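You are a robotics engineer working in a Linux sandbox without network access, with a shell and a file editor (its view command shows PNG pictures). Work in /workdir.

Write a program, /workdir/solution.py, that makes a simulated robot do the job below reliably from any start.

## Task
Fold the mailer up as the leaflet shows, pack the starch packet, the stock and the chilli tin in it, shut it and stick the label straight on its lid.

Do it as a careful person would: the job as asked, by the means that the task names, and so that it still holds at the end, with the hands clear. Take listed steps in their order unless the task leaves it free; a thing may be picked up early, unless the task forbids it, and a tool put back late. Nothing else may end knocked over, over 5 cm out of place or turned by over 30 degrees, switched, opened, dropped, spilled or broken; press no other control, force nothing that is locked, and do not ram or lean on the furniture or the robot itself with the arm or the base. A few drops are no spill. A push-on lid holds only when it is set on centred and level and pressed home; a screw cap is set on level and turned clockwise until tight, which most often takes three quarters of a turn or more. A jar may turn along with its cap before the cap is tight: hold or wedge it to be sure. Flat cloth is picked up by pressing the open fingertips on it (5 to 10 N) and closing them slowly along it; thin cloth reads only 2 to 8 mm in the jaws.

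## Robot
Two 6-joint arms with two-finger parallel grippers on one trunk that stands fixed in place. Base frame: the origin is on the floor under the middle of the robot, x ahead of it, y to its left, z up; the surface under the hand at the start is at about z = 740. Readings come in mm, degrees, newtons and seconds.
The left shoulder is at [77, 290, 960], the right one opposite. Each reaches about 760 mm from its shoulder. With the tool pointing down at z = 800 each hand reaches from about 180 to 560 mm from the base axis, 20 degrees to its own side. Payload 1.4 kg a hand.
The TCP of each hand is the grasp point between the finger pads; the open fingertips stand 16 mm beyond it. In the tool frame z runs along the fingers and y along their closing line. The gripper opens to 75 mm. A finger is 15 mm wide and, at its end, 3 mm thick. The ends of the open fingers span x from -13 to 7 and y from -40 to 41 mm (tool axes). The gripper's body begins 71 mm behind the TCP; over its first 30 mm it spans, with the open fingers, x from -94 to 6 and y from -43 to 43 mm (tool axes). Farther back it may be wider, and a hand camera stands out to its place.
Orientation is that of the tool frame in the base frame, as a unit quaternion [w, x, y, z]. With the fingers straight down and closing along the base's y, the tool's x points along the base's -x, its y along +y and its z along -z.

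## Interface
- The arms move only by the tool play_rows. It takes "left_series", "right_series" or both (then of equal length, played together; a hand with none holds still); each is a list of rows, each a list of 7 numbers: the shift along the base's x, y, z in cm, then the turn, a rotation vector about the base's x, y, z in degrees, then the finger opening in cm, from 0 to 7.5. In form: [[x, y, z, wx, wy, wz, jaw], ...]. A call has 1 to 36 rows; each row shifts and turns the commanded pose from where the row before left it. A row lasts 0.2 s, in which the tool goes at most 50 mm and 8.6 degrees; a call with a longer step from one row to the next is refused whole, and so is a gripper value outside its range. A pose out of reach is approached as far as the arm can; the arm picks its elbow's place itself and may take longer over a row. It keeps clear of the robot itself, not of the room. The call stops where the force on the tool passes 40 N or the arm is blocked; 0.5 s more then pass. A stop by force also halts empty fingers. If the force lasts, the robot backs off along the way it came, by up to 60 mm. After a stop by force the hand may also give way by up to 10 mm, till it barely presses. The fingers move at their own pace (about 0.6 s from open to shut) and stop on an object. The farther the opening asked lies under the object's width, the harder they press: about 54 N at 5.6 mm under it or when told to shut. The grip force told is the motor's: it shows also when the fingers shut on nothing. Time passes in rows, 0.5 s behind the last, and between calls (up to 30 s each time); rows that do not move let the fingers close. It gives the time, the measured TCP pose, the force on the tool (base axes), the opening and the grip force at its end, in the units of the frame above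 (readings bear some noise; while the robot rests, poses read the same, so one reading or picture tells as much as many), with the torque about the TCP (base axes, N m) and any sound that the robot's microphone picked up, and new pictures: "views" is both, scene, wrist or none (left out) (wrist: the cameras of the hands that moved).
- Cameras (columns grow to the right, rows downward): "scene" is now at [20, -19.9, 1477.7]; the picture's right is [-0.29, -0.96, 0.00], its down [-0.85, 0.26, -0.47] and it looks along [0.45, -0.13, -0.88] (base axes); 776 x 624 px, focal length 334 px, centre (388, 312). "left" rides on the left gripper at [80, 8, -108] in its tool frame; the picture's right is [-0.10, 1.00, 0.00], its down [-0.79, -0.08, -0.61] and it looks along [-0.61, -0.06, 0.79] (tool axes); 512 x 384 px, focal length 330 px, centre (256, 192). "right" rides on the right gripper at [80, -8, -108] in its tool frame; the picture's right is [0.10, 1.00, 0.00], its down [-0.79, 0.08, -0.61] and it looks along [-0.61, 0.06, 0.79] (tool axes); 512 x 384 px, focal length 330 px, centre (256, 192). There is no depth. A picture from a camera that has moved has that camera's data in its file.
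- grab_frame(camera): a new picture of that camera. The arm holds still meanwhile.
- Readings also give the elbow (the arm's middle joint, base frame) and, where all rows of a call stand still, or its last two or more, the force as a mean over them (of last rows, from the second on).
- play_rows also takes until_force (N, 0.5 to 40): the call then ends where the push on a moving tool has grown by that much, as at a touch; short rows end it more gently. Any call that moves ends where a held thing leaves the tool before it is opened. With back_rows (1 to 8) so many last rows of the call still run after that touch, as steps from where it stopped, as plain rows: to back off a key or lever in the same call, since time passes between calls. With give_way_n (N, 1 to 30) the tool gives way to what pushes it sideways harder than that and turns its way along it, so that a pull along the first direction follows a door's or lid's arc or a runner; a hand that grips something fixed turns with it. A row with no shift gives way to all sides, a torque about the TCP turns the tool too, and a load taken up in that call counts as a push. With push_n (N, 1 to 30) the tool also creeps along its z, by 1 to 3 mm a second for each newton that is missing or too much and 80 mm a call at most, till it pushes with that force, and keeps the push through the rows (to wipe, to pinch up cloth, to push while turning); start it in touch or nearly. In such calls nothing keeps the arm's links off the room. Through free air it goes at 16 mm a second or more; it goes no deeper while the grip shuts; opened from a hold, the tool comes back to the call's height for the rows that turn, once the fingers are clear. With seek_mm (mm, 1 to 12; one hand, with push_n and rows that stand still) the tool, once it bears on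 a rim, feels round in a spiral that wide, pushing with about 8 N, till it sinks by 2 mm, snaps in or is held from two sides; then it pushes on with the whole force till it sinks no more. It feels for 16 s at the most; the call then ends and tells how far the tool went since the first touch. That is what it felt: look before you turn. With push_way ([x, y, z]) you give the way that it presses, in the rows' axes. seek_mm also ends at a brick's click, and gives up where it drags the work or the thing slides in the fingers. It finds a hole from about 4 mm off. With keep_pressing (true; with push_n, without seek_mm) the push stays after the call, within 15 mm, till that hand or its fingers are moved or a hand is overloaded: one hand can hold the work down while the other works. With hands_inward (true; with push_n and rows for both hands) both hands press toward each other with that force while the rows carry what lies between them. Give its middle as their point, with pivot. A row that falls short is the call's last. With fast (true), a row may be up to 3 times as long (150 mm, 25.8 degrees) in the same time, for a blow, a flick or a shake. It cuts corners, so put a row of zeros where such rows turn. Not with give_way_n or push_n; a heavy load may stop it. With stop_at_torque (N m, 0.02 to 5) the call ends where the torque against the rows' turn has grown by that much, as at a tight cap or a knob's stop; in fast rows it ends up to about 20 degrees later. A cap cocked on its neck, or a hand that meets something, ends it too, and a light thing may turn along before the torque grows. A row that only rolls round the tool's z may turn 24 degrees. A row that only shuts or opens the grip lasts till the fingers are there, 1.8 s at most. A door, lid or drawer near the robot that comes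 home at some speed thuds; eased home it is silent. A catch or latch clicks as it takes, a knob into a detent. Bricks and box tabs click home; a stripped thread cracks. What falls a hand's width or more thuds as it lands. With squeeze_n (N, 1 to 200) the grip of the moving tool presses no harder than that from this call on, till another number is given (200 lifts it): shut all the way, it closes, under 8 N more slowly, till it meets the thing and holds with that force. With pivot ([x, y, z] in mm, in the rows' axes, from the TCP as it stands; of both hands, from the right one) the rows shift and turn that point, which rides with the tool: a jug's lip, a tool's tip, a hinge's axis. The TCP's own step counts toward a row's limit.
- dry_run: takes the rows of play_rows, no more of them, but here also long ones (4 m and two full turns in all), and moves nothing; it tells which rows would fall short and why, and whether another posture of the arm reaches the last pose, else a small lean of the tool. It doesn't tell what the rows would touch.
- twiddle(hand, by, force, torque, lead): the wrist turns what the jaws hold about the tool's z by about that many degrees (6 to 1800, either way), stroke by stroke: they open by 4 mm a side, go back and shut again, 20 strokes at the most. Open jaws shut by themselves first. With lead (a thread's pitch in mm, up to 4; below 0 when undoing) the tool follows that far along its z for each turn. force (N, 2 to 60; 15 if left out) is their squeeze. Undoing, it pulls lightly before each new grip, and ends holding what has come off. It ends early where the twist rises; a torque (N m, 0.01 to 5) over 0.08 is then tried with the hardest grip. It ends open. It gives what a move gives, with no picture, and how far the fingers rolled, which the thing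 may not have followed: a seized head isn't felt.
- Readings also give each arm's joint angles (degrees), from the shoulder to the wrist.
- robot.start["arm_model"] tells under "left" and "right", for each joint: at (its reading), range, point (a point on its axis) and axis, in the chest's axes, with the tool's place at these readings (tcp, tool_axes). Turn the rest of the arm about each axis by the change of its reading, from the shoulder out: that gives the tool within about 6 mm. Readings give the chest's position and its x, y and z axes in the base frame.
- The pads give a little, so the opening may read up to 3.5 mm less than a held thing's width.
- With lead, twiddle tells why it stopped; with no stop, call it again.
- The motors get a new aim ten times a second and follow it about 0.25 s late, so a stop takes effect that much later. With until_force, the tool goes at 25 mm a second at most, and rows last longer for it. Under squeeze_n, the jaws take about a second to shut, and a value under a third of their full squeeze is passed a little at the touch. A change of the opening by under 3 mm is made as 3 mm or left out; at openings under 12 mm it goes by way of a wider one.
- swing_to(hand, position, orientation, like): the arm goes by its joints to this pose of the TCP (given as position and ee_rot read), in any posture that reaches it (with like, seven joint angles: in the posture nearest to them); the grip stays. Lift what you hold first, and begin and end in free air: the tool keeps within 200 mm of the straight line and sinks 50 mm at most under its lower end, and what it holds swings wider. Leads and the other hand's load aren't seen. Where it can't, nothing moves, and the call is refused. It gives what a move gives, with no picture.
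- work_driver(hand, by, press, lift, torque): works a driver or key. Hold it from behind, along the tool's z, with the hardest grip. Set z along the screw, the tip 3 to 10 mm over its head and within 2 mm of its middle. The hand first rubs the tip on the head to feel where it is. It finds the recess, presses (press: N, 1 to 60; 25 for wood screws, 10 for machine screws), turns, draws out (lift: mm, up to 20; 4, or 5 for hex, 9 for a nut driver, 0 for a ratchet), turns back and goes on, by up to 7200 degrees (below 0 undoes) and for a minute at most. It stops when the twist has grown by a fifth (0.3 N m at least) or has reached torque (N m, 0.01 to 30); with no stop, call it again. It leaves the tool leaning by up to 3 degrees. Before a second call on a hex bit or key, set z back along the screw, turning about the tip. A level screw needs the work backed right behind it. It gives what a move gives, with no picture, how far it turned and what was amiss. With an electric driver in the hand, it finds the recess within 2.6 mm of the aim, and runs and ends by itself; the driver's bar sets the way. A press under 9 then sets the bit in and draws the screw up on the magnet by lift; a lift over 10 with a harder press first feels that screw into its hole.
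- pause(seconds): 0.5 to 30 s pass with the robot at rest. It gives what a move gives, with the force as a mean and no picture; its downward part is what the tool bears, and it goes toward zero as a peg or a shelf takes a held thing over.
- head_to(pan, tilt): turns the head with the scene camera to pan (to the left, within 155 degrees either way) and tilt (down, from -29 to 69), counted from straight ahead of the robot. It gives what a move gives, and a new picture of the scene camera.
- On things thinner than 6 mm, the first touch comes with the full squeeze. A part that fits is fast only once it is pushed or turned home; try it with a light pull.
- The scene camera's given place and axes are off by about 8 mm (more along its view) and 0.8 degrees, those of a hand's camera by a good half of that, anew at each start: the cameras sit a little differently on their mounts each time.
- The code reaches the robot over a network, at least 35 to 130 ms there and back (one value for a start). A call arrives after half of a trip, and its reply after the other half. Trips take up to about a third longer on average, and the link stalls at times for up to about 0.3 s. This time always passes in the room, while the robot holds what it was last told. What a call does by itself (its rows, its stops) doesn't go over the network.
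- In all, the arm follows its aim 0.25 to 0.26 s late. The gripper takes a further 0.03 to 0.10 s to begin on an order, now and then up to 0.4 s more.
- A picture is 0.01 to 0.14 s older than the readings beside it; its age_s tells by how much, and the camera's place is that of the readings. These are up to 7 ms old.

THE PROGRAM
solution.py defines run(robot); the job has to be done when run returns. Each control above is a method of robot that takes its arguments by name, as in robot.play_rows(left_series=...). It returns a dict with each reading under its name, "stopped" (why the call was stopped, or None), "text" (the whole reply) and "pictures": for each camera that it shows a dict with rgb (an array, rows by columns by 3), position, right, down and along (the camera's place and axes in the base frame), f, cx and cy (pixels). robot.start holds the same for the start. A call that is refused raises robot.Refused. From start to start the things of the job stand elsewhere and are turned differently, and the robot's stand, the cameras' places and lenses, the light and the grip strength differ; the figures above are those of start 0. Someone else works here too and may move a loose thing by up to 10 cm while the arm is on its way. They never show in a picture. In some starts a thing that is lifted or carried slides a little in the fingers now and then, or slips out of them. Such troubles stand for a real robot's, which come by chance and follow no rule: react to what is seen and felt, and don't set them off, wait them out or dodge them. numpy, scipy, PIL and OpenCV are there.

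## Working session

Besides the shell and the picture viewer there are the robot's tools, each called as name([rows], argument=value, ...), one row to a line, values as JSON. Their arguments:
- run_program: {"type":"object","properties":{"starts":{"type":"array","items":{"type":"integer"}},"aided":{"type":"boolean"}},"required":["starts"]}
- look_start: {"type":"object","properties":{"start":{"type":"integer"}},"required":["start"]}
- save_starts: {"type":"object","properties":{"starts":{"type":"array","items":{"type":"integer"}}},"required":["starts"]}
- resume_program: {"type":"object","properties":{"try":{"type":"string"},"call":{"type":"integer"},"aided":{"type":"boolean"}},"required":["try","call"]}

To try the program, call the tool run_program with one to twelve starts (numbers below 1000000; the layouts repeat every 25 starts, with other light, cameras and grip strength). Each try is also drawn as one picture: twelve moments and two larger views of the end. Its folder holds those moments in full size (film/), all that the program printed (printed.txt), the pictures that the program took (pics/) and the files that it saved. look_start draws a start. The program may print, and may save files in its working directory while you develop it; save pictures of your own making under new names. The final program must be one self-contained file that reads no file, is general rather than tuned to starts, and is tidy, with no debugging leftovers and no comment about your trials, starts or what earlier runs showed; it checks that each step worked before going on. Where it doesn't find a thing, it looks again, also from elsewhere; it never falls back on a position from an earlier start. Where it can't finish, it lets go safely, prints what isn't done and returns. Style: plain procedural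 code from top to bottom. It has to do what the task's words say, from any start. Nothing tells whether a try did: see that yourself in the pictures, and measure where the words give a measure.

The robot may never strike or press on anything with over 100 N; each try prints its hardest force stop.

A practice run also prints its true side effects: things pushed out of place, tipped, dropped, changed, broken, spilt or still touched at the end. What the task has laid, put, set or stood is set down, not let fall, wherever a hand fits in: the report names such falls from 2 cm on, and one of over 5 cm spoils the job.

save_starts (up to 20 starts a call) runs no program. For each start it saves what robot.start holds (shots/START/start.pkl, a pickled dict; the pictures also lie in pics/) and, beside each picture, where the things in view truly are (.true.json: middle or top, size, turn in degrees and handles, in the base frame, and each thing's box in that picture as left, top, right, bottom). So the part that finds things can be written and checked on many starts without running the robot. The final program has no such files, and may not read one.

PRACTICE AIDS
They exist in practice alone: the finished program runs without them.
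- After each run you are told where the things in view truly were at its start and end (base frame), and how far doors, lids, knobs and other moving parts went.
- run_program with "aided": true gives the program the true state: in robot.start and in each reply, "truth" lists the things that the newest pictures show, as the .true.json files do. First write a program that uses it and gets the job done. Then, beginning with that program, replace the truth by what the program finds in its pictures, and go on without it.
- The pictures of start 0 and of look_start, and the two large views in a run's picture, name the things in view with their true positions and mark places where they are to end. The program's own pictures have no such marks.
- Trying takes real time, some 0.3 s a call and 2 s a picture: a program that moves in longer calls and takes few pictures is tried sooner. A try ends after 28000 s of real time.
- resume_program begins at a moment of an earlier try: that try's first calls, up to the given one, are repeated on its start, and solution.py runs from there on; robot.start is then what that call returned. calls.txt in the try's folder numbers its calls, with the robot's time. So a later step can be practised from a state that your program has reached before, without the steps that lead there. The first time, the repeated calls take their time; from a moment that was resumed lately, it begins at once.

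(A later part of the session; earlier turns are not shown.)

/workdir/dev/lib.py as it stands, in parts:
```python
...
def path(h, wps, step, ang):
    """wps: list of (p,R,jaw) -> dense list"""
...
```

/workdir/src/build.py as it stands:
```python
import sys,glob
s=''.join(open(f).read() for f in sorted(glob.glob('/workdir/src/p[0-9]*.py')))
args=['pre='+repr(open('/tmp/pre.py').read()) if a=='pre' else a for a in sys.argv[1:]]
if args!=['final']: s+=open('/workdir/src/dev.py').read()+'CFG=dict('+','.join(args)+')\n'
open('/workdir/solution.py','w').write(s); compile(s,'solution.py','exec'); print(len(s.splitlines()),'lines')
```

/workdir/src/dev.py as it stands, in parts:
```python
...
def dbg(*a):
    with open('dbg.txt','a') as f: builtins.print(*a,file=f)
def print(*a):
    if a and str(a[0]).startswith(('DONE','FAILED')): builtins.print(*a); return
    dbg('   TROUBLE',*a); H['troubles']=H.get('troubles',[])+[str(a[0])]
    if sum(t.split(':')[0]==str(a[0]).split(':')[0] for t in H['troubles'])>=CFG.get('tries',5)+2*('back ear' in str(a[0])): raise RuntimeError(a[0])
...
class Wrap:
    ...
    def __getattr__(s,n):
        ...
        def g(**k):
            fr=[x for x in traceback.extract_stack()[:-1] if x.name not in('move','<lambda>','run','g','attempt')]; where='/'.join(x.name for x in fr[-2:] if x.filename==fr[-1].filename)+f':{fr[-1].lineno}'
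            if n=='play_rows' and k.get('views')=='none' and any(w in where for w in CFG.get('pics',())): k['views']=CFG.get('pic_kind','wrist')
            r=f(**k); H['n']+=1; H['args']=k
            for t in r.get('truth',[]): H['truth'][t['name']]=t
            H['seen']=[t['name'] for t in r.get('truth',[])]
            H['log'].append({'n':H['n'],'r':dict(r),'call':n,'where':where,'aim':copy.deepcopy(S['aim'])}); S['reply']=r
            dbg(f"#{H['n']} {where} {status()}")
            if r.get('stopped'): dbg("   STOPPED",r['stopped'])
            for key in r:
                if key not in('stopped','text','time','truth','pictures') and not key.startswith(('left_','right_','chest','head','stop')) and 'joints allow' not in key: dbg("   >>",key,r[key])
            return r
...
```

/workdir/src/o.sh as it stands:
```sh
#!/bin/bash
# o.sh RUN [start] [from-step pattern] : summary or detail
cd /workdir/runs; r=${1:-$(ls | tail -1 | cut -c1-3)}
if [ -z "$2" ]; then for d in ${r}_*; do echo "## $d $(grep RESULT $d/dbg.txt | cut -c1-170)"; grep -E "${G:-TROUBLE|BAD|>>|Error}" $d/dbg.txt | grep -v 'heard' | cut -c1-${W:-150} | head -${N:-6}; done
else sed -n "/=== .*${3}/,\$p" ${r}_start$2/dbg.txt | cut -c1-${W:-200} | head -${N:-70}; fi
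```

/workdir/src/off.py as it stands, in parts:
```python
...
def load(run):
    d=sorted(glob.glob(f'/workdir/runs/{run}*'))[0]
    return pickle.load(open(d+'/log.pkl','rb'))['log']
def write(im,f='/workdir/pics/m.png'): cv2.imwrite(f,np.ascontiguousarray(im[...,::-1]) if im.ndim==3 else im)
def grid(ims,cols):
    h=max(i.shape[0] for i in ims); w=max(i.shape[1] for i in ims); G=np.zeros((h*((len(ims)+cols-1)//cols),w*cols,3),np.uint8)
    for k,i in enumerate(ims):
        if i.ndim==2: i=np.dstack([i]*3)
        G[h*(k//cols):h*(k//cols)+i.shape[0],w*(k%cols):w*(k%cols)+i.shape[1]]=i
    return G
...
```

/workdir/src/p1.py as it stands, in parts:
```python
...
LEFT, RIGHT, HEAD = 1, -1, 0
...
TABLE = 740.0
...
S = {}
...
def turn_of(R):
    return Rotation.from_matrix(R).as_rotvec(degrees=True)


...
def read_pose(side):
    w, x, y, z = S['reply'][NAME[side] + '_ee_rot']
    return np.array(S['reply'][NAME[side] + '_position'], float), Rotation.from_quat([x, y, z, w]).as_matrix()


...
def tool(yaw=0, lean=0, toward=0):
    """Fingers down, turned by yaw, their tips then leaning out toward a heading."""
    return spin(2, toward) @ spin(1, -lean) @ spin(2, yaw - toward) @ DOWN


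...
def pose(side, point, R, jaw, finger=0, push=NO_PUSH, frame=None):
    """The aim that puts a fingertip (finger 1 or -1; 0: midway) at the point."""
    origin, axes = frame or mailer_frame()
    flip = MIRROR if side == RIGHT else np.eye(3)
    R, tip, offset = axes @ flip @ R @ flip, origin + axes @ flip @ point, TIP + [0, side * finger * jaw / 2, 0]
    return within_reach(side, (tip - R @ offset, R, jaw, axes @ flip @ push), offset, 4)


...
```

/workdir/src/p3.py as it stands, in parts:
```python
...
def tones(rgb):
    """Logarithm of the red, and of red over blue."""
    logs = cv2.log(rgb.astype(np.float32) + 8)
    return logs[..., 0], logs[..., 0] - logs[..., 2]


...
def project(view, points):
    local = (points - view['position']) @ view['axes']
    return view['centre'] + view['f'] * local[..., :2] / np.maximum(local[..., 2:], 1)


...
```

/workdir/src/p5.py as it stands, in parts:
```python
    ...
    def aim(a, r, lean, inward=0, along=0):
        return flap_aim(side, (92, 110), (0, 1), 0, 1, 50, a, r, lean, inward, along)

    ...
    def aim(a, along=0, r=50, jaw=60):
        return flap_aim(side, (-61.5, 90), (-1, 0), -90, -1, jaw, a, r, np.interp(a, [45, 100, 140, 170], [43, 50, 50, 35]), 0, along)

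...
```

```bash
cd /workdir && for s in 105 123; do echo "## $s"; N=62 W=150 src/o.sh 080 $s "raise the front wall" | tail -n +9; done
```

```text
## 105
#113 raise_front_wall:920 L[-21 65 50]e[-4 7 -5]F[4 -4 0]w44 M[18 -1 0]t25
#114 raise_front_wall:921 L[-26 56 27]e[3 -2 -1]F[3 -3 1]w44 R[-93 -93 53]e[-2 -3 -2]F[0 0 1]w59 M[14 -2 0]t13
#115 raise_front_wall:923 L[-30 57 1]e[7 -6 -2]F[-1 2 15]w44 R[-92 -79 65]e[11 1 10]F[-1 0 -1]w59 M[20 -4 4] BW=32 LO=0
#116 raise_front_wall/hold:709 L[-30 57 -2]e[7 -6 -5]F[3 -3 21]w44 M[20 -4 4]
#117 raise_front_wall/fold:795 R[-75 -70 86]e[22 11 24]F[0 0 -3]w59 M[20 -4 4]
#118 raise_front_wall/fold:795 R[-75 -73 85]e[13 8 16]F[1 1 -2]w59 M[20 -4 4]
#119 raise_front_wall:926 R[-119 -79 39]e[3 0 2]F[1 -1 1]w0.0 M[20 -4 4]
   TROUBLE raise the front wall: the finger missed the front wall
#120 recover/withdraw:750 R[-163 -78 83]e[-3 -2 0]F[0 -2 -2]w36 M[20 -4 4]
#121 recover/withdraw:752 R[-162 -78 159]e[-1 -2 1]F[1 2 -1]w36 M[20 -4 4]
#122 recover:1572 L[-30 58 -2]e[7 -6 -5]F[2 -2 21]w44 M[20 -4 4]
#123 recover/look:631 R[-89 -209 179]e[-4 -2 -1]F[-3 1 -1]w51 M[20 -4 4]
   see q=0.75 at [ 433. -112.   -1.] err[-0.9  1.2  0.3]  3.0s
#124 release/let_go:740 L[-38 61 84]e[5 -3 1]F[0 1 -2]w44 M[1 -1 0]
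#125 raise_front_wall/release:758 L[-33 52 168]e[10 -12 14]F[-5 6 -2]w44 M[1 -1 0]
#126 raise_front_wall/pinch:732 L[64 100 98]e[10 -11 17]F[1 -1 0]w35 M[1 -1 0]
#127 raise_front_wall/pinch:733 L[76 111 33]e[-5 3 -11]F[-3 3 0]w2.1 R[-82 -216 179]e[-3 -2 -1]F[-2 1 -1]w51 M[-1 4 -1]
#128 raise_front_wall/tilt_back_wall:874 L[93 106 38]e[0 -3 5]F[-7 5 6]w2.1 R[-85 -216 179]e[-3 -2 -1]F[-1 1 -1]w51 M[2 4 -1]t16
#129 raise_front_wall:916 L[85 110 27]e[-7 2 -6]F[-6 4 4]w2.1 R[-111 -97 78]e[2 0 -1]F[0 -1 3]w60 M[2 4 -1]t17
#130 raise_front_wall:917 R[-78 -96 55]e[-2 0 -1]F[-1 1 1]w60 M[2 4 -1]t17
#131 raise_front_wall/tilt_back_wall:874 L[78 109 30]e[-10 1 -7]F[5 -5 4]w2.1 M[2 4 -1]t16 BW=37
#132 raise_front_wall/let_go:740 L[46 112 97]e[-5 5 -12]F[4 -2 0]w36 R[-83 -96 55]e[-2 0 -1]F[-1 0 1]w60 M[6 4 -1]t25
#133 raise_front_wall:920 L[-11 59 45]e[-5 5 -10]F[-4 4 0]w44 M[6 4 -1]t25
#134 raise_front_wall:921 L[-17 54 26]e[2 1 -2]F[5 -4 1]w44 R[-79 -96 54]e[-2 0 -1]F[0 1 1]w60 M[2 4 -1]t14 FW=9 BW=33
#135 raise_front_wall:923 L[-19 55 1]e[4 -1 -2]F[4 -2 17]w44 R[-85 -94 53]e[-3 -3 -2]F[0 0 -5]w60 M[4 2 1]t1 FW=35
#136 raise_front_wall/hold:709 L[-21 57 -3]e[2 0 -6]F[3 -2 22]w44 M[4 2 1]
#137 raise_front_wall/fold:795 R[-75 -94 65]e[0 -3 3]F[-3 -1 -4]w60 M[4 2 1] FW=47
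#138 raise_front_wall/fold:795 R[-73 -94 68]e[-3 -3 -1]F[-4 -1 -4]w60 M[6 3 2] FW=51
#139 raise_front_wall:926 R[-103 -93 43]e[2 -3 5]F[0 -2 3]w2.3 M[6 3 2] FW=44
#140 raise_front_wall:928 L[15 53 20]e[-2 -1 -3]F[-7 5 1]w44 M[8 3 2]t1
#141 raise_front_wall:929 L[13 56 5]e[-4 1 2]F[-4 2 5]w44 M[8 3 2]
#142 raise_front_wall/hold:709 L[11 57 -5]e[-7 2 -8]F[0 -2 26]w44 M[7 3 2]
#143 raise_front_wall:931 R[-91 -91 54]e[-7 0 -4]F[-4 1 -4]w60 M[7 3 2] FW=34
#144 raise_front_wall/fold:795 R[-71 -89 74]e[0 1 6]F[-6 -2 -2]w60 M[7 3 2] FW=57
#145 raise_front_wall/fold:795 R[-53 -90 79]e[2 2 5]F[-8 0 2]w60 M[7 3 2] FW=75
#146 raise_front_wall/fold:795 R[-42 -90 71]e[-2 2 -2]F[-8 0 5]w60 M[8 3 2] FW=87
#147 raise_front_wall/fold:795 R[-39 -93 49]e[-15 -1 -16]F[-8 0 5]w60 M[8 3 2]
#148 raise_front_wall/fold:795 R[-42 -97 29]e[-24 -4 -28]F[-5 -1 1]w60 M[10 3 3] FW=52
#149 raise_front_wall/hold:709 L[12 56 1]e[-4 2 -2]F[-2 2 14]w44 M[10 3 3]
#150 raise_front_wall/fold:795 R[-39 -94 20]e[-25 -2 -28]F[-5 -2 3]w60 M[11 3 4] FW=49
#151 raise_front_wall/fold:795 R[-38 -94 16]e[-29 -1 -22]F[-11 1 17]w60 M[11 3 4] FW=53
#152 raise_front_wall/fold:795 R[-37 -94 13]e[-33 -1 -14]F[-12 2 26]w60 M[11 3 4] FW=58
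#153 raise_front_wall:940 L[10 58 -4]e[-6 4 -7]F[1 0 25]w44 R[-112 -87 114]e[-3 0 1]F[1 -2 -2]w60 M[11 3 4] FW=44
#154 raise_front_wall/look:631 R[-76 -213 182]e[-2 0 2]F[-5 1 -2]w51 M[11 3 4]
   see q=0.64 at [ 443. -108.    3.] err[-1.   0.5  0.1]  4.2s
   TROUBLE raise the front wall: the front wall does not stay up

#155 <module>:74 L[10 58 -4]e[-6 4 -7]F[0 0 24]w44 R[-76 -213 182]e[-1 0 2]F[-3 1 -1]w51 M[1 0 0]
RESULT FAILED raise the front wall: RuntimeError('raise the front wall: the front wall does not stay up')
## 123
#64 raise_front_wall:920 R[-6 -61 57]e[2 1 3]F[0 0 2]w44 M[10 4 0]t29
#65 raise_front_wall:921 L[-82 87 55]e[-1 1 0]F[0 0 1]w59 R[-19 -64 26]e[0 -2 -2]F[2 2 2]w44 M[4 4 0]t16 FW=3
#66 raise_front_wall:923 L[-90 84 53]e[-1 6 -2]F[-2 1 -4]w60 R[-21 -65 1]e[3 1 -2]F[3 2 17]w44 M[8 7 -3] FW=32
#67 raise_front_wall/hold:709 R[-21 -65 -1]e[3 2 -4]F[1 0 22]w44 M[8 7 -3]
#68 raise_front_wall/fold:795 L[-81 85 65]e[2 6 3]F[-5 3 -4]w60 M[8 7 -3] FW=43
#69 raise_front_wall/fold:795 L[-76 86 67]e[-2 6 -2]F[-4 1 -4]w60 M[9 6 -3] FW=46
#70 raise_front_wall:926 L[-104 81 44]e[5 3 7]F[0 1 2]w2.6 M[9 6 -3] FW=44
#71 raise_front_wall:928 R[18 -65 23]e[0 -2 0]F[-4 -2 1]w44 M[9 6 -3]t1
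#72 raise_front_wall:929 R[18 -65 3]e[0 -2 0]F[-3 -1 2]w44 M[9 6 -3]t1
#73 raise_front_wall/hold:709 R[14 -66 -3]e[-4 -3 -6]F[0 1 25]w44 M[9 6 -3]
#74 raise_front_wall:931 L[-93 81 54]e[-5 1 -4]F[-2 0 -3]w60 M[9 6 -3] FW=31
#75 raise_front_wall/fold:795 L[-76 82 71]e[0 2 2]F[-5 2 -3]w60 M[10 6 -3] FW=50
#76 raise_front_wall/fold:795 L[-65 82 71]e[-3 3 -3]F[-6 2 0]w60 M[11 6 -4] FW=61
#77 raise_front_wall/fold:795 L[-59 83 62]e[-8 6 -11]F[-7 -1 1]w60 M[14 7 -6]
#78 raise_front_wall/fold:795 L[-56 87 44]e[-15 8 -22]F[-6 2 1]w60 M[18 7 -7] FW=46
#79 raise_front_wall/fold:795 L[-47 87 31]e[-15 7 -25]F[-4 1 2]w60 M[18 7 -7] FW=43
#80 raise_front_wall/hold:709 R[14 -64 0]e[1 0 -3]F[-2 -1 12]w44 M[18 7 -7]
#81 raise_front_wall/fold:795 L[-45 86 25]e[-20 6 -22]F[-8 2 8]w60 M[18 7 -7] FW=47
#82 raise_front_wall/fold:795 L[-43 85 21]e[-24 4 -17]F[-10 3 16]w60 M[18 7 -7] FW=51
#83 raise_front_wall/fold:795 L[-45 84 16]e[-27 2 -11]F[-12 3 25]w60 M[19 6 -8] FW=56
#84 raise_front_wall:940 L[-118 68 116]e[2 -2 2]F[0 0 -2]w60 R[14 -65 -2]e[1 -2 -5]F[1 1 24]w44 M[18 6 -7] FW=30
#85 raise_front_wall/look:631 L[-93 198 180]e[0 -1 0]F[-3 0 -1]w51 M[18 6 -7]
   see q=0.62 at [421.  19.  -8.] err[-1.9 -0.5 -0.5]  4.8s
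   TROUBLE raise the front wall: the front wall does not stay up
#86 recover/withdraw:752 L[-93 198 180]e[1 0 0]F[-2 0 -1]w51 M[2 1 1]
#87 recover:1572 R[15 -64 1]e[1 -1 -2]F[1 1 12]w44 M[2 1 1]
#88 recover/look:631 L[-50 215 180]e[0 1 0]F[-7 0 -2]w51 M[2 1 1]
   see q=0.70 at [422.  19.  -8.] err[-0.7 -0.2 -0.5]  2.6s
#89 release/let_go:740 R[5 -66 79]e[-2 -2 -4]F[-2 -1 -2]w44 M[1 0 0]
#90 raise_front_wall/release:758 R[6 -65 152]e[-1 -1 -2]F[-2 -3 -2]w44 M[1 0 0]
#91 raise_front_wall/pinch:732 R[52 -111 80]e[0 0 -1]F[-6 -2 0]w37 M[1 0 0]
#92 raise_front_wall/pinch:733 L[-44 214 180]e[1 1 0]F[-2 0 0]w51 R[79 -115 45]e[1 0 1]F[-2 -1 1]w2.2 M[0 3 1]
#93 raise_front_wall/tilt_back_wall:874 L[-49 214 180]e[1 1 0]F[-3 0 -1]w51 R[90 -114 35]e[2 1 1]F[-5 -1 3]w2.2 M[5 2 1]t21
#94 raise_front_wall:916 L[-115 89 79]e[1 -1 0]F[0 0 2]w60 M[5 2 1]t21
#95 raise_front_wall:917 L[-81 92 53]e[-3 3 -2]F[0 -1 2]w60 M[5 2 1]t21
#96 raise_front_wall/tilt_back_wall:874 R[89 -112 39]e[1 2 1]F[4 2 2]w2.2 M[3 3 0]t16
#97 raise_front_wall/let_go:740 L[-85 90 53]e[-3 3 -2]F[-1 0 1]w60 R[59 -115 112]e[0 -1 -2]F[0 1 -2]w36 M[7 2 0]t24
#98 raise_front_wall:920 R[-5 -61 56]e[1 0 1]F[2 0 2]w45 M[7 2 0]t24
#99 raise_front_wall:921 L[-82 90 53]e[-3 3 -2]F[-1 0 1]w60 R[-19 -63 27]e[0 -2 -1]F[-2 -3 1]w45 M[4 3 0]t16
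#100 raise_front_wall:923 L[-72 91 58]e[4 3 3]F[-2 1 -2]w60 R[-24 -67 0]e[-4 -6 -3]F[3 0 18]w45 M[1 3 0] FW=45
#101 raise_front_wall/hold:709 R[-25 -68 -1]e[-4 -6 -4]F[0 -2 22]w44 M[1 3 0]
#102 raise_front_wall/fold:795 L[-66 91 65]e[4 3 4]F[-2 0 -6]w60 M[1 3 0] FW=55
#103 raise_front_wall/fold:795 L[-63 91 67]e[-3 4 -2]F[-6 2 -2]w60 M[1 3 0] FW=59
#104 raise_front_wall:926 L[-95 89 39]e[0 2 2]F[-2 2 4]w2.4 M[1 3 0] FW=46
#105 raise_front_wall:928 R[20 -61 22]e[0 -1 -1]F[-3 -2 0]w45 M[3 1 0]t1
#106 raise_front_wall:929 R[20 -61 4]e[0 -1 1]F[1 0 2]w45 M[3 1 0]t1
#107 raise_front_wall/hold:709 R[16 -62 -3]e[-4 -2 -6]F[0 1 25]w45 M[3 1 0]
#108 raise_front_wall:931 L[-79 90 56]e[-2 1 -2]F[-2 0 -2]w60 M[3 1 0] FW=41
#109 raise_front_wall/fold:795 L[-62 91 71]e[2 2 3]F[-3 1 -3]w61 M[3 1 0] FW=62
#110 raise_front_wall/fold:795 L[-56 90 70]e[-4 4 -4]F[-6 3 1]w61 M[6 2 -1] FW=69
#111 raise_front_wall/fold:795 L[-53 90 62]e[-9 6 -11]F[-7 3 1]w61 M[10 2 -4]
#112 raise_front_wall/fold:795 L[-52 91 40]e[-18 7 -25]F[-6 3 1]w61 M[14 1 -5] FW=47
#113 raise_front_wall/fold:795 L[-44 91 29]e[-20 6 -28]F[-4 2 2]w61 M[14 1 -5] FW=44
#114 raise_front_wall/hold:709 R[17 -60 1]e[1 0 -2]F[3 3 12]w45 M[14 1 -6]
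```

```bash
cd /workdir && for s in 103 108 116; do echo "## $s"; N=27 W=150 src/o.sh 080 $s "fold the left side wall" | tail -n +9; done; grep -n "dry_run" dev/*.py | head -3
```

```text
## 103
#148 hold_back_wall/carry:778 L[66 112 50]e[3 0 1]F[2 0 3]w2.2 R[65 -107 47]e[1 1 -1]F[4 3 3]w2.2 M[-4 1 7]
#149 hold_back_wall/let_go:740 L[19 110 114]e[3 -2 1]F[2 -1 -1]w36 M[2 -2 0]
#150 fold_side_wall/hold_back_wall:995 L[-51 214 180]e[1 -2 0]F[-2 0 0]w51 M[2 -2 0]
#151 hold_back_wall/tilt_back_wall:874 R[32 -109 40]e[2 0 1]F[1 1 5]w2.2 M[2 -1 0]t1 BW=92
#152 hold_back_wall/hold:709 R[30 -109 33]e[-3 0 -5]F[1 -1 14]w2.2 M[0 -2 0]
#153 hold_back_wall/look:631 L[-49 215 180]e[2 -2 0]F[-3 -1 0]w51 M[0 -2 0]
   see q=0.76 at [422.  35.  -0.] err[2.1 1.8 0.2]  0.8s
#154 fold_side_wall/ease_lid:1014 L[19 -3 236]e[-1 0 -2]F[-1 2 1]w0.0 M[-2 -2 0]
#155 fold_side_wall/ease_lid:1015 L[73 -3 239]e[2 0 1]F[1 -1 -1]w0.0 M[-2 -2 0] LID=-8
#156 fold_side_wall/ease_lid:1016 L[-16 152 240]e[3 0 2]F[-1 1 -2]w0.0 M[-2 -2 0]
#157 ease_lid/look:631 L[-48 217 182]e[1 1 2]F[-4 0 -2]w50 M[-2 -2 0]
   see q=0.75 at [421.  34.   0.] err[2.  1.2 0.4] RO-5 0.9s
#158 fold_side_wall/roll_side_wall:1052 L[-133 189 182]e[1 1 2]F[0 0 0]w50 R[38 -122 39]e[4 2 5]F[0 -1 1]w2.2 M[30 -1 -15]t29 BW=84 RBE=74 RO=28
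   STOPPED stopped in row 7 (right hand): the arm was blocked; the commanded pose is now the measured one
   TROUBLE fold the left side wall: stopped in row 7 (right hand): the arm was blocked; the commanded pose is now the measured one
#159 recover/withdraw:752 L[-194 135 182]e[0 0 0]F[0 0 0]w50 R[45 -128 35]e[-2 -3 -4]F[-1 0 2]w2.2 M[55 4 -29]t27 BW=78 RBE=62
#160 recover:1572 L[-199 117 182]e[0 0 0]F[0 -1 1]w50 R[33 -124 32]e[0 0 -6]F[-4 -2 21]w2.2 M[64 15 -30]t1 BW=92 RO=1
#161 recover/look:631 L[-199 116 181]e[1 1 1]F[0 1 1]w50 M[64 15 -30]t1
   VISION BAD q=0.62 at [485.  47. -31.] err[-0.6 -2.1 -0.5] RBE+27 RO-6 15.5s
## 108
#113 hold_back_wall/carry:778 L[63 110 47]e[-4 4 -1]F[-3 1 1]w2.0 R[65 -111 46]e[-1 3 -3]F[-3 -1 1]w2.0 M[31 -2 4]
#114 hold_back_wall/let_go:740 L[24 103 116]e[1 -3 1]F[3 -1 -1]w36 M[-2 4 0]
#115 fold_side_wall/hold_back_wall:995 L[-46 210 181]e[0 -1 1]F[-2 0 0]w51 M[-2 4 0]
#116 hold_back_wall/tilt_back_wall:874 R[33 -110 40]e[2 4 2]F[3 1 4]w2.0 M[0 5 0] BW=92
#117 hold_back_wall/hold:709 R[28 -111 34]e[-3 4 -5]F[2 1 16]w2.0 M[0 5 0]
#118 hold_back_wall/look:631 L[-48 210 181]e[1 -1 1]F[-1 -1 0]w51 M[0 5 0]
   see q=0.71 at [421.   4.   0.] err[ 1.5 -0.5 -0.1]  0.9s
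#119 fold_side_wall/ease_lid:1014 L[21 -3 233]e[1 2 -5]F[0 1 1]w0.0 M[-1 1 0]
#120 fold_side_wall/ease_lid:1015 L[67 -6 241]e[-1 -1 3]F[2 -3 -1]w0.0 M[0 1 0] LID=-7
#121 fold_side_wall/ease_lid:1016 L[-19 146 244]e[0 -4 6]F[-2 1 -3]w0.0 M[0 1 0]
#122 ease_lid/look:631 L[-50 214 184]e[-1 -1 4]F[-5 0 -2]w50 M[0 1 0]
   see q=0.73 at [422.   4.   0.] err[ 0.7 -0.2 -0.1]  0.9s
#123 fold_side_wall/roll_side_wall:1052 L[-151 172 185]e[0 -1 5]F[0 -1 0]w50 R[41 -123 42]e[3 7 10]F[0 -1 2]w2.0 M[36 2 -19]t31 BW=82 RBE=72 RO=29
   STOPPED stopped in row 8 (right hand): the arm was blocked; the commanded pose is now the measured one
   TROUBLE fold the left side wall: stopped in row 8 (right hand): the arm was blocked; the commanded pose is now the measured one
#124 recover/withdraw:752 L[-253 34 185]e[0 0 0]F[0 0 1]w50 R[56 -134 37]e[-1 -4 -5]F[-1 0 2]w2.0 M[93 3 -48]t24 BW=70 RBE=47 RO=23
#125 recover:1572 L[-254 20 185]e[0 0 0]F[0 -1 0]w50 R[41 -135 33]e[-3 5 -5]F[-4 -2 22]w2.0 M[104 12 -48]t2 BW=91 RBE=44 RO=2
#126 recover/look:631 L[-257 22 179]e[-2 1 -1]F[-2 0 0]w50 M[104 12 -48]t2
   VISION BAD q=0.48 at [521.  18. -46.] err[-5.   1.8  1.3] RBE+43 12.8s
## 116
#134 fold_side_wall/hold_back_wall:991 R[-26 -184 114]e[-1 -1 0]F[-4 -1 -1]w46 M[-1 0 0] BW=53
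#135 hold_back_wall/pinch:732 R[62 -113 95]e[1 -2 2]F[1 -1 1]w36 M[-1 0 0]
#136 hold_back_wall/pinch:733 R[64 -109 46]e[-1 0 -3]F[1 -1 2]w1.9 M[-1 -1 0]
#137 hold_back_wall/carry:778 L[64 113 48]e[-2 0 0]F[-2 0 3]w1.9 R[65 -108 46]e[-2 -2 -3]F[0 0 1]w1.9 M[-7 4 -9]
#138 hold_back_wall/let_go:740 L[21 111 114]e[2 -2 0]F[2 -2 -1]w36 M[-2 -3 -1]
#139 fold_side_wall/hold_back_wall:995 L[-49 216 181]e[1 -1 1]F[-3 0 0]w51 M[-2 -3 -1]
#140 hold_back_wall/tilt_back_wall:874 R[35 -108 38]e[0 -1 0]F[1 -1 4]w2.2 M[-2 -3 -1]t1 BW=92
#141 hold_back_wall/hold:709 R[32 -107 33]e[-4 -2 -5]F[1 -2 15]w1.9 M[-4 -4 -1]
#142 hold_back_wall/look:631 L[-47 217 181]e[1 -1 1]F[-2 0 0]w51 M[-4 -4 -1]
   see q=0.71 at [417. -37.   0.] err[1.  2.1 0.7]  0.8s
#143 fold_side_wall/ease_lid:1014 L[19 -1 232]e[0 1 -6]F[-1 3 0]w0.0 M[-1 -2 -1]
#144 fold_side_wall/ease_lid:1015 L[71 -5 244]e[2 -2 6]F[3 -2 0]w0.0 M[-1 -2 -1] LID=-8
#145 fold_side_wall/ease_lid:1016 L[-22 149 245]e[-1 -3 7]F[1 -2 -1]w0.0 M[-1 -2 -1]
#146 ease_lid/look:631 L[-51 216 184]e[1 0 4]F[-4 1 -2]w50 M[-1 -2 -1]
   see q=0.70 at [417. -37.   0.] err[0.6 2.  0.9]  1.0s
#147 fold_side_wall/roll_side_wall:1052 L[-149 177 184]e[1 0 4]F[0 0 2]w50 R[43 -121 39]e[4 1 4]F[1 -1 1]w1.9 M[36 0 -19]t29 BW=83 RBE=73 RO=27
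   STOPPED stopped in row 9 (right hand): the arm was blocked; the commanded pose is now the measured one
   TROUBLE fold the left side wall: stopped in row 9 (right hand): the arm was blocked; the commanded pose is now the measured one
#148 recover/withdraw:752 L[-276 -32 184]e[0 0 0]F[0 0 0]w50 R[63 -135 34]e[-1 -4 -5]F[0 0 0]w1.9 M[118 -7 -60]t18 BW=66 RBE=34 RO=18 RW=-3
```

```bash
cd /workdir && N=22 W=170 src/o.sh 080 101 "take the label"; N=30 W=150 src/o.sh 080 101 "fold the left side wall" | tail -n +9
```

```text
=== take the label: call 295 t=815.5
#296 close_in/seek:1189 R[-290 -395 239]e[21 26 -1]F[1 1 0]w70 M[-2 1 0]
   STOPPED stopped in row 16 (right hand): the arm was blocked; the commanded pose is now the measured one
   >> the right forearm leant on something, up to 11 N 
   TROUBLE take the label: stopped in row 16 (right hand): the arm was blocked; the commanded pose is now the measured one
#297 recover/withdraw:752 L[23 59 191]e[0 0 0]F[1 0 -1]w50 M[-2 1 0]
#298 recover/withdraw:752 R[-290 -395 239]e[0 0 0]F[0 0 0]w70 M[-2 1 0]
#299 recover/look:631 L[-47 217 181]e[0 3 1]F[1 0 0]w50 R[-53 -218 179]e[-4 -2 -1]F[-7 0 -2]w50 M[-2 1 0]
   see q=0.65 at [394.  -3.  18.] err[ 0.2  0.9 -0.1]  0.9s
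#300 close_in/seek:1189 R[-292 -400 244]e[19 21 4]F[3 12 -4]w70 M[0 -1 0]
   >> the right forearm leant on something, up to 20 N 
#301 take_label/close_in:1201 R[-294 -394 245]e[-106 -45 115]F[1 2 1]w70 M[0 -1 0]
   STOPPED stopped in row 4 (right hand): the arm was blocked (forearm on something outside); the commanded pose is now the measured one
   >> the right forearm leant on something, up to 41 N 
   >> hardest press of base, trunk or arm so far 41 N
   TROUBLE take the label: stopped in row 4 (right hand): the arm was blocked (forearm on something outside); the commanded pose is now the measured one

#302 <module>:74 L[-47 216 181]e[0 0 0]F[0 -1 0]w50 R[-294 -394 244]e[1 0 0]F[0 2 1]w70 M[0 -1 0]
   >> hardest press of base, trunk or arm so far 41 N
RESULT FAILED take the label: RuntimeError('take the label: stopped in row 4 (right hand): the arm was blocked (forearm on something outside); the commanded pose is now t
#127 hold_back_wall/carry:778 L[64 110 49]e[1 -1 1]F[0 -1 1]w2.0 R[66 -111 51]e[0 -1 2]F[0 0 2]w2.0 M[4 -3 6]
#128 hold_back_wall/let_go:740 L[22 107 118]e[4 -3 3]F[3 0 -1]w36 M[0 1 -1]
#129 fold_side_wall/hold_back_wall:995 L[-52 211 179]e[1 -3 -1]F[-3 0 -1]w51 M[0 1 -1]
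#130 hold_back_wall/tilt_back_wall:874 L[-58 209 179]e[1 -3 -1]F[-2 0 -1]w51 R[32 -112 39]e[-1 -1 1]F[1 0 4]w2.0 M[2 2 -2]t1 BW=92 RBE=88
#131 hold_back_wall/hold:709 R[30 -115 35]e[-4 -4 -3]F[2 1 15]w2.0 M[2 2 -2]
#132 hold_back_wall/look:631 L[-57 209 179]e[2 -3 -1]F[-2 0 -1]w51 M[2 2 -2]
   see q=0.75 at [423.   1.  -1.] err[ 0.9 -0.3  0.9]  0.8s
#133 fold_side_wall/ease_lid:1014 L[21 -1 235]e[2 4 -3]F[-1 2 1]w0.0 M[-1 0 -1]
#134 fold_side_wall/ease_lid:1015 L[68 -7 242]e[-1 -3 4]F[4 -4 1]w0.0 M[-1 0 -1] LID=-8
#135 fold_side_wall/ease_lid:1016 L[-22 148 245]e[0 -2 7]F[1 -2 -1]w0.0 M[-1 0 -1]
#136 ease_lid/look:631 L[-53 210 186]e[-1 -4 6]F[-2 -1 -1]w50 M[-1 0 -1]
   see q=0.74 at [423.   1.  -1.] err[ 1.3 -0.   0.9]  0.9s
#137 fold_side_wall/roll_side_wall:1052 L[-53 226 186]e[-1 -4 6]F[-2 -1 -1]w50 R[29 -120 30]e[-5 -6 -4]F[0 -1 16]w2.0 M[-2 -16 -1]t31 RO=31
#138 fold_side_wall/roll_side_wall:1053 L[15 316 120]e[-1 -2 -2]F[1 1 0]w64 M[-1 -16 -1]t31
#139 fold_side_wall/roll_side_wall:1055 L[19 236 122]e[1 3 1]F[3 1 -2]w64 M[-1 -16 -1]t31
#140 fold_side_wall/roll_side_wall:1057 L[18 189 70]e[1 3 0]F[1 2 1]w64 R[30 -115 36]e[-2 -5 -3]F[-5 -3 20]w2.0 M[0 0 -1] LO=58 LT=5 LI=4 RO=14
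#141 fold_side_wall/roll_side_wall:1058 L[21 131 76]e[2 5 2]F[1 6 3]w64 M[0 0 -1] LFE=89 LO=85 LT=15 LI=14 LW=-3
#142 fold_side_wall/roll_side_wall:1060 L[21 118 74]e[2 7 4]F[-4 5 7]w61 M[0 0 -1] LO=90 LT=57 LI=34
#143 fold_side_wall/roll_side_wall:1062 L[18 98 26]e[-1 6 -2]F[0 0 2]w49 M[0 0 -1] LT=66 LI=83
#144 fold_side_wall/latch_side_wall:1073 L[28 93 22]e[3 -3 9]F[-1 0 7]w49 M[0 0 -1] LT=65 LI=82
#145 fold_side_wall/latch_side_wall:1074 L[28 102 18]e[3 -1 5]F[-2 -2 22]w32 M[0 0 -1] LT=91 LI=69
#146 fold_side_wall/latch_side_wall:1075 L[23 112 16]e[-1 3 3]F[-9 1 31]w8.2 M[1 1 -1] LT=68 LI=112
```

```bash
cd /workdir && python3 - <<'E'
import sys; sys.path.insert(0,'src')
from off import *
import glob
ims=[]
for s in [100,101,103,105,108,111,112,113,116,120,121,123]:
    L=load(f'080_start{s}')['log']
    p=[l for l in L if l['call']=='head_to'][0]['r']['pictures']['scene']['rgb']
    im=cv2.resize(p[:480],None,fx=.5,fy=.5,interpolation=cv2.INTER_AREA); cv2.putText(im,str(s),(2,14),0,.5,(255,0,0),2); ims.append(im)
write(grid(ims,4))
E
```

```text
Traceback (most recent call last):
  File "<stdin>", line 6, in <module>
TypeError: list indices must be integers or slices, not str
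```

View /workdir/pics/m.png

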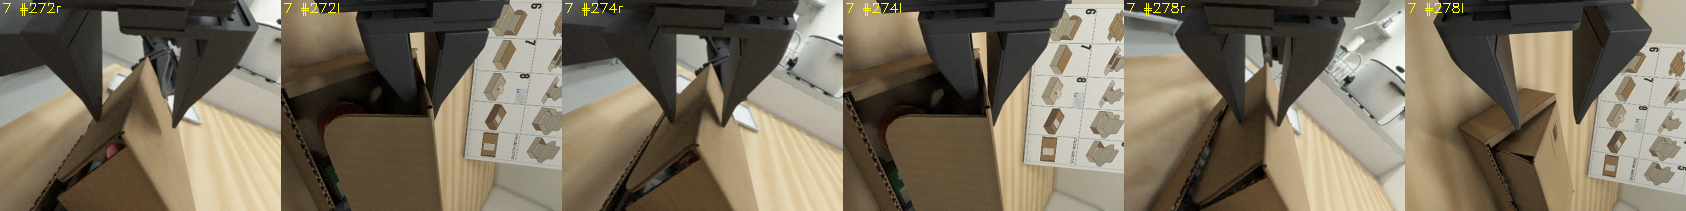

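```bash
cd /workdir && cat src/off.py | head -30 && python3 - <<'E'
import sys; sys.path.insert(0,'src')
from off import *
import glob
ims=[]
for s in [100,101,103,105,108,111,112,113,116,120,121,123]:
    L=load(f'080_start{s}')
    p=[l for l in L if l['call']=='head_to'][0]['r']['pictures']['scene']['rgb']
    im=cv2.resize(p[:480],None,fx=.5,fy=.5,interpolation=cv2.INTER_AREA); cv2.putText(im,str(s),(2,14),0,.5,(255,0,0),2); ims.append(im)
write(grid(ims,4))
E
```

```text
"""offline helpers: exec the parts into this module"""
import os; os.environ['OMP_NUM_THREADS']='1'
import sys,glob,pickle,time
for f in sorted(glob.glob('/workdir/src/p[0-9]*.py')): exec(compile(open(f).read(),f,'exec'))
cv2.setNumThreads(1)
np.set_printoptions(precision=1,suppress=True,linewidth=200)
def load(run):
    d=sorted(glob.glob(f'/workdir/runs/{run}*'))[0]
    return pickle.load(open(d+'/log.pkl','rb'))['log']
def write(im,f='/workdir/pics/m.png'): cv2.imwrite(f,np.ascontiguousarray(im[...,::-1]) if im.ndim==3 else im)
def grid(ims,cols):
    h=max(i.shape[0] for i in ims); w=max(i.shape[1] for i in ims); G=np.zeros((h*((len(ims)+cols-1)//cols),w*cols,3),np.uint8)
    for k,i in enumerate(ims):
        if i.ndim==2: i=np.dstack([i]*3)
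        G[h*(k//cols):h*(k//cols)+i.shape[0],w*(k%cols):w*(k%cols)+i.shape[1]]=i
    return G
def overlay(views,x,scale=2,text=''):
    ims=[]
    for v,e in zip(views,model_edges(views,x)):
        k=scale if v['camera'] else scale*1.2
        im=cv2.resize(v['rgb'],None,fx=k,fy=k,interpolation=cv2.INTER_CUBIC); im=(255*(im/255.)**.7).astype(np.uint8)
        sc=lookup(v['fine'],e['bins'],e['pixels'])
        for p,n,s in zip(e['pixels'],e['normals'],sc):
            c=(0,255,0) if s>.05 else (90,90,255) if s==0 else (255,0,0); d=np.array([-n[1],n[0]])*1.2; q=(p+.5)*k-.5
            cv2.line(im,tuple(((q-d)*16).astype(int)),tuple(((q+d)*16).astype(int)),c,1,cv2.LINE_AA,4)
        if not v['camera'] and len(e['pixels']):
            c=np.clip(((e['pixels'].min(0)+e['pixels'].max(0))/2*k-[128*scale,96*scale]).astype(int),0,None); im=im[c[1]:c[1]+int(192*scale),c[0]:c[0]+int(256*scale)]
        else: im=im[::-1,::-1]
        im=np.ascontiguousarray(im); cv2.putText(im,text+NAME[v['camera']][0],(2,12),0,.45,(255,255,0),1); ims.append(im)
    return ims
```

View /workdir/pics/m.png

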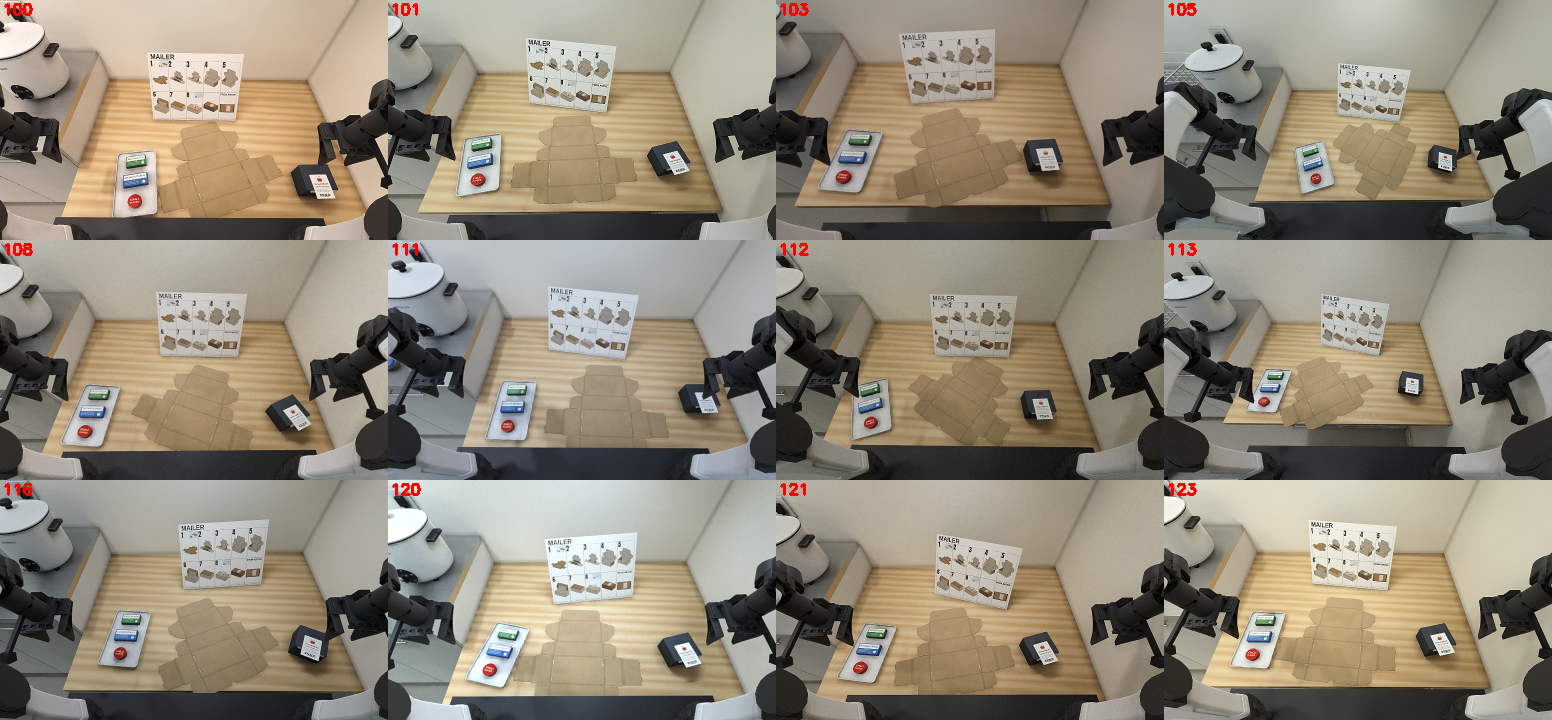

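```bash
cd /workdir && python3 - <<'E'
import sys; sys.path.insert(0,'src')
from off import *
import json
for k in range(25):
    st=pickle.load(open(f'shots/{k}/start.pkl','rb')); p=st['pictures']['scene']
    v=dict(position=np.array(p['position'],float),axes=np.array([p['right'],p['down'],p['along']],float).T,f=p['f'],centre=np.array([p['cx'],p['cy']])-.5)
    cells=np.moveaxis(np.mgrid[200:900:4,-900:900:4,TABLE:TABLE+1][...,0],0,-1)
    px=project(v,cells).astype(np.float32); w=cv2.remap(tones(p['rgb'])[1],px,None,cv2.INTER_LINEAR)
    warm=np.median(w[30:100,190:260]); wood=cv2.morphologyEx((w>warm-.17).astype(np.uint8),cv2.MORPH_OPEN,np.ones((3,3),np.uint8))
    n,lab,stt,_=cv2.connectedComponentsWithStats(wood); wood=lab==1+stt[1:,4].argmax()
    ys=[(-900+4*np.nonzero(wood[r])[0].min() if wood[r].any() else 0) for r in (25,50,75,100,125,150)]
    T={}
    for f in glob.glob(f'shots/{k}/pics/*.true.json'):
        j=json.load(open(f)); j=j if isinstance(j,list) else j.get('things',j)
        for t in j: T[t['name']]=t
    g=lambda n: np.round(T[n].get('centre',T[n].get('middle'))[:2]).astype(int) if n in T else None
    print(k,'right edge',ys,'label',g('label'),'tray',g('white goods tray'))
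E
cat > /tmp/pre.py <<'E'
S['mailer'][:2]=[0.001,0]
def ok(side,aim):
    p,R=read_pose(side); far=aim[0]+[100,0,120]
    rows=[[*((far-p)/10),*turn_of(aim[1]@R.T),aim[2]/10],[*((aim[0]-far)/10),0,0,0,aim[2]/10]]
    r=S['robot'].r.dry_run(left_series=[list(map(float,x)) for x in rows])
    return r['text']
a=pose(LEFT,[200,90,32],tool(-90,40),60,-1); dbg(ok(LEFT,a)[:400]); a=pose(LEFT,[330,90,32],tool(-90,40),60,-1); good=ok(LEFT,a); dbg(good[:400])
for y,jaw in ((90,60),(90,30),(160,60)):
  for z in (20,40,65):
    out=[]
    for lean in (20,28,35,43,50):
        lo,hi=170,330
        for _ in range(5):
            m=(lo+hi)/2
            if 'short' in ok(LEFT,pose(LEFT,[m,y,z],tool(-90,lean),jaw,-1)): lo=m
            else: hi=m
        out.append(f'{lean}:{hi:.0f}')
    dbg(y,jaw,z,out)
E
python3 src/build.py pre "until='find the blank'"
```

```text
0 right edge [np.int64(-696), np.int64(-696), np.int64(-676), np.int64(-612), np.int64(-536), 0] label [ 290 -497] tray [333 229]
1 right edge [np.int64(-528), np.int64(-544), np.int64(-548), np.int64(-548), np.int64(-552), np.int64(-456)] label [ 372 -374] tray None
2 right edge [np.int64(-496), np.int64(-596), np.int64(-532), np.int64(-400), np.int64(-292), np.int64(4)] label [ 483 -454] tray [485 337]
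3 right edge [np.int64(-536), np.int64(-556), np.int64(-556), np.int64(-552), np.int64(-552), np.int64(-476)] label [ 405 -308] tray [446 480]
4 right edge [np.int64(-716), np.int64(-716), np.int64(-680), np.int64(-704), np.int64(-716), np.int64(-712)] label [ 427 -525] tray [439 285]
5 right edge [np.int64(-672), np.int64(-672), np.int64(-616), np.int64(-548), np.int64(-452), np.int64(128)] label [ 375 -459] tray [391 233]
6 right edge [np.int64(-508), np.int64(-536), np.int64(-536), np.int64(-532), np.int64(-532), np.int64(-452)] label [ 415 -334] tray [475 421]
7 right edge [np.int64(-612), np.int64(-612), np.int64(-568), np.int64(-588), np.int64(-608), np.int64(-612)] label [ 415 -372] tray [403 381]
8 right edge [np.int64(-372), np.int64(-584), np.int64(-604), np.int64(-604), np.int64(-604), np.int64(-468)] label [ 303 -432] tray [355 435]
9 right edge [np.int64(-540), np.int64(-556), np.int64(-556), np.int64(-556), np.int64(-408), np.int64(-484)] label [ 417 -340] tray None
10 right edge [np.int64(-616), np.int64(-588), np.int64(-384), np.int64(-376), np.int64(-84), np.int64(-12)] label [ 410 -459] tray [485 351]
11 right edge [np.int64(-528), np.int64(-456), np.int64(-604), np.int64(-548), np.int64(-476), 0] label [ 364 -520] tray None
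12 right edge [np.int64(-540), np.int64(-552), np.int64(-552), np.int64(-552), np.int64(-432), np.int64(-476)] label [ 334 -302] tray None
13 right edge [np.int64(-492), np.int64(-492), np.int64(-420), np.int64(-256), np.int64(-424), np.int64(-464)] label [ 488 -295] tray [504 505]
14 right edge [np.int64(-492), np.int64(-492), np.int64(-476), np.int64(-256), np.int64(-384), np.int64(-468)] label [ 460 -298] tray None
15 right edge [np.int64(-376), np.int64(-456), np.int64(-312), np.int64(-280), np.int64(-8), np.int64(320)] label [ 435 -371] tray [440 411]
16 right edge [np.int64(-540), np.int64(-628), np.int64(-652), np.int64(-616), np.int64(-544), np.int64(-460)] label [ 351 -449] tray None
17 right edge [np.int64(-528), np.int64(-600), np.int64(-608), np.int64(-608), np.int64(-608), np.int64(-468)] label [ 376 -357] tray None
18 right edge [np.int64(-396), np.int64(-352), np.int64(-380), np.int64(-264), np.int64(0), np.int64(136)] label [ 349 -400] tray [443 361]
19 right edge [np.int64(-548), np.int64(-548), np.int64(-540), np.int64(-548), np.int64(-552), np.int64(-552)] label [ 409 -362] tray [443 481]
20 right edge [np.int64(-356), np.int64(-340), np.int64(-380), np.int64(-272), np.int64(-96), np.int64(192)] label [ 332 -421] tray None
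21 right edge [np.int64(-528), np.int64(-540), np.int64(-540), np.int64(-540), np.int64(-388), np.int64(-488)] label [ 344 -311] tray None
22 right edge [np.int64(-624), np.int64(-620), np.int64(-612), np.int64(-620), np.int64(-616), np.int64(-616)] label [ 342 -419] tray [422 324]
23 right edge [np.int64(-540), np.int64(-552), np.int64(-552), np.int64(-552), np.int64(-428), np.int64(-488)] label [ 359 -351] tray [420 454]
24 right edge [np.int64(-428), np.int64(-444), np.int64(-352), np.int64(-224), np.int64(56), np.int64(276)] label [ 352 -352] tray None
1709 lines
```

run_program(starts=[100], aided=true)

```text
start 100: the program ran to its end; ended at 14 s after 227 calls; force stops 0; side effects: none; picture: runs/081_start100/film.png
truly, at the start (base frame, mm): mailer middle [338.0, -129.0, 741.0], turned -72.0 degrees; starch packet middle [336.0, 230.0, 754.0], turned -79.0 degrees; mailer inside top [342.0, -128.0, 743.0], turned -72.0 degrees; stock middle [425.0, 241.0, 754.0], turned -79.0 degrees; chilli tin middle [246.0, 218.0, 754.0], turned -82.0 degrees; label middle [290.0, -497.0, 815.0], turned -88.0 degrees; mailer left inner wall middle [268.0, 89.0, 741.0], turned to 0.0 degrees (shut 90.0, open 0.0); mailer left wall top middle [280.0, 51.0, 741.0], turned to 0.0 degrees (shut 90.0, open 0.0); mailer front wall middle [245.0, -159.0, 741.0], turned to 0.0 degrees (shut 90.0, open 0.0); mailer left outer wall middle [292.0, 13.0, 741.0], turned to 0.0 degrees (shut 90.0, open 0.0); mailer right front ear middle [288.0, -290.0, 741.0], turned to -0.0 degrees (shut 90.0, open 0.0); mailer left front ear middle [204.0, -28.0, 741.0], turned to -0.0 degrees (shut 90.0, open 0.0); mailer left back ear middle [388.0, 31.0, 741.0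], turned to 0.0 degrees (shut 90.0, open 0.0); mailer right outer wall middle [384.0, -272.0, 741.0], turned to 0.0 degrees (shut 90.0, open 0.0); white goods tray middle [333.0, 229.0, 747.0], turned -82.0 degrees; mailer back wall middle [431.0, -99.0, 741.0], turned to -0.0 degrees (shut 90.0, open 0.0)
truly, at the end (base frame, mm): mailer middle [338.0, -129.0, 741.0], turned -72.0 degrees; starch packet middle [336.0, 230.0, 754.0], turned -79.0 degrees; mailer inside top [342.0, -128.0, 743.0], turned -72.0 degrees; stock middle [425.0, 241.0, 754.0], turned -79.0 degrees; chilli tin middle [246.0, 218.0, 754.0], turned -82.0 degrees; label middle [290.0, -497.0, 815.0], turned -88.0 degrees; mailer left inner wall middle [268.0, 89.0, 741.0], turned to 0.0 degrees (shut 90.0, open 0.0); mailer left wall top middle [280.0, 51.0, 741.0], turned to 0.0 degrees (shut 90.0, open 0.0); mailer front wall middle [245.0, -159.0, 741.0], turned to 0.0 degrees (shut 90.0, open 0.0); mailer left outer wall middle [292.0, 13.0, 741.0], turned to 0.0 degrees (shut 90.0, open 0.0); mailer right front ear middle [288.0, -290.0, 741.0], turned to -0.0 degrees (shut 90.0, open 0.0); mailer left front ear middle [204.0, -28.0, 741.0], turned to -0.0 degrees (shut 90.0, open 0.0); mailer left back ear middle [388.0, 31.0, 741.0], turned to 0.0 degrees (shut 90.0, open 0.0); mailer right outer wall middle [384.0, -272.0, 741.0], turned to 0.0 degrees (shut 90.0, open 0.0); white goods tray middle [333.0, 229.0, 747.0], turned -82.0 degrees; mailer back wall middle [431.0, -99.0, 741.0], turned to -0.0 degrees (shut 90.0, open 0.0)
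truly, parts that move: mailer left inner wall turns from 90 (shut) to 0 (open) degrees: 0 at the start, 0 to 0 on the way, 0 at the end; mailer left wall top turns from 90 (shut) to 0 (open) degrees: 0 at the start, 0 to 0 on the way, 0 at the end; mailer front wall turns from 90 (shut) to 0 (open) degrees: 0 at the start, 0 to 0 on the way, 0 at the end; mailer left outer wall turns from 90 (shut) to 0 (open) degrees: 0 at the start, 0 to 0 on the way, 0 at the end; mailer right front ear turns from 90 (shut) to 0 (open) degrees: -0 at the start, -0 to -0 on the way, -0 at the end; mailer left front ear turns from 90 (shut) to 0 (open) degrees: -0 at the start, -0 to -0 on the way, -0 at the end; mailer left back ear turns from 90 (shut) to 0 (open) degrees: 0 at the start, 0 to 0 on the way, 0 at the end; mailer right outer wall turns from 90 (shut) to 0 (open) degrees: 0 at the start, 0 to 0 on the way, 0 at the end
DONE
```

```bash
cd /workdir && cat runs/081_start100/dbg.txt | cut -c1-400
```

```text
=== pre
left hand would fall short: row 2 (row 2: the arm would meet the robot's body; short by 61.0 mm and 0.0 degrees; no clear posture reaches the last pose from here)
every row is in reach
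90 60 20 ['20:225', '28:235', '35:240', '43:250', '50:275']
90 60 40 ['20:225', '28:235', '35:240', '43:245', '50:250']
90 60 65 ['20:215', '28:230', '35:240', '43:245', '50:250']
90 30 20 ['20:240', '28:245', '35:250', '43:270', '50:295']
90 30 40 ['20:240', '28:245', '35:250', '43:255', '50:275']
90 30 65 ['20:235', '28:245', '35:250', '43:255', '50:260']
160 60 20 ['20:225', '28:235', '35:240', '43:250', '50:275']
160 60 40 ['20:225', '28:235', '35:240', '43:245', '50:250']
160 60 65 ['20:215', '28:230', '35:240', '43:245', '50:250']
RESULT DONE
```

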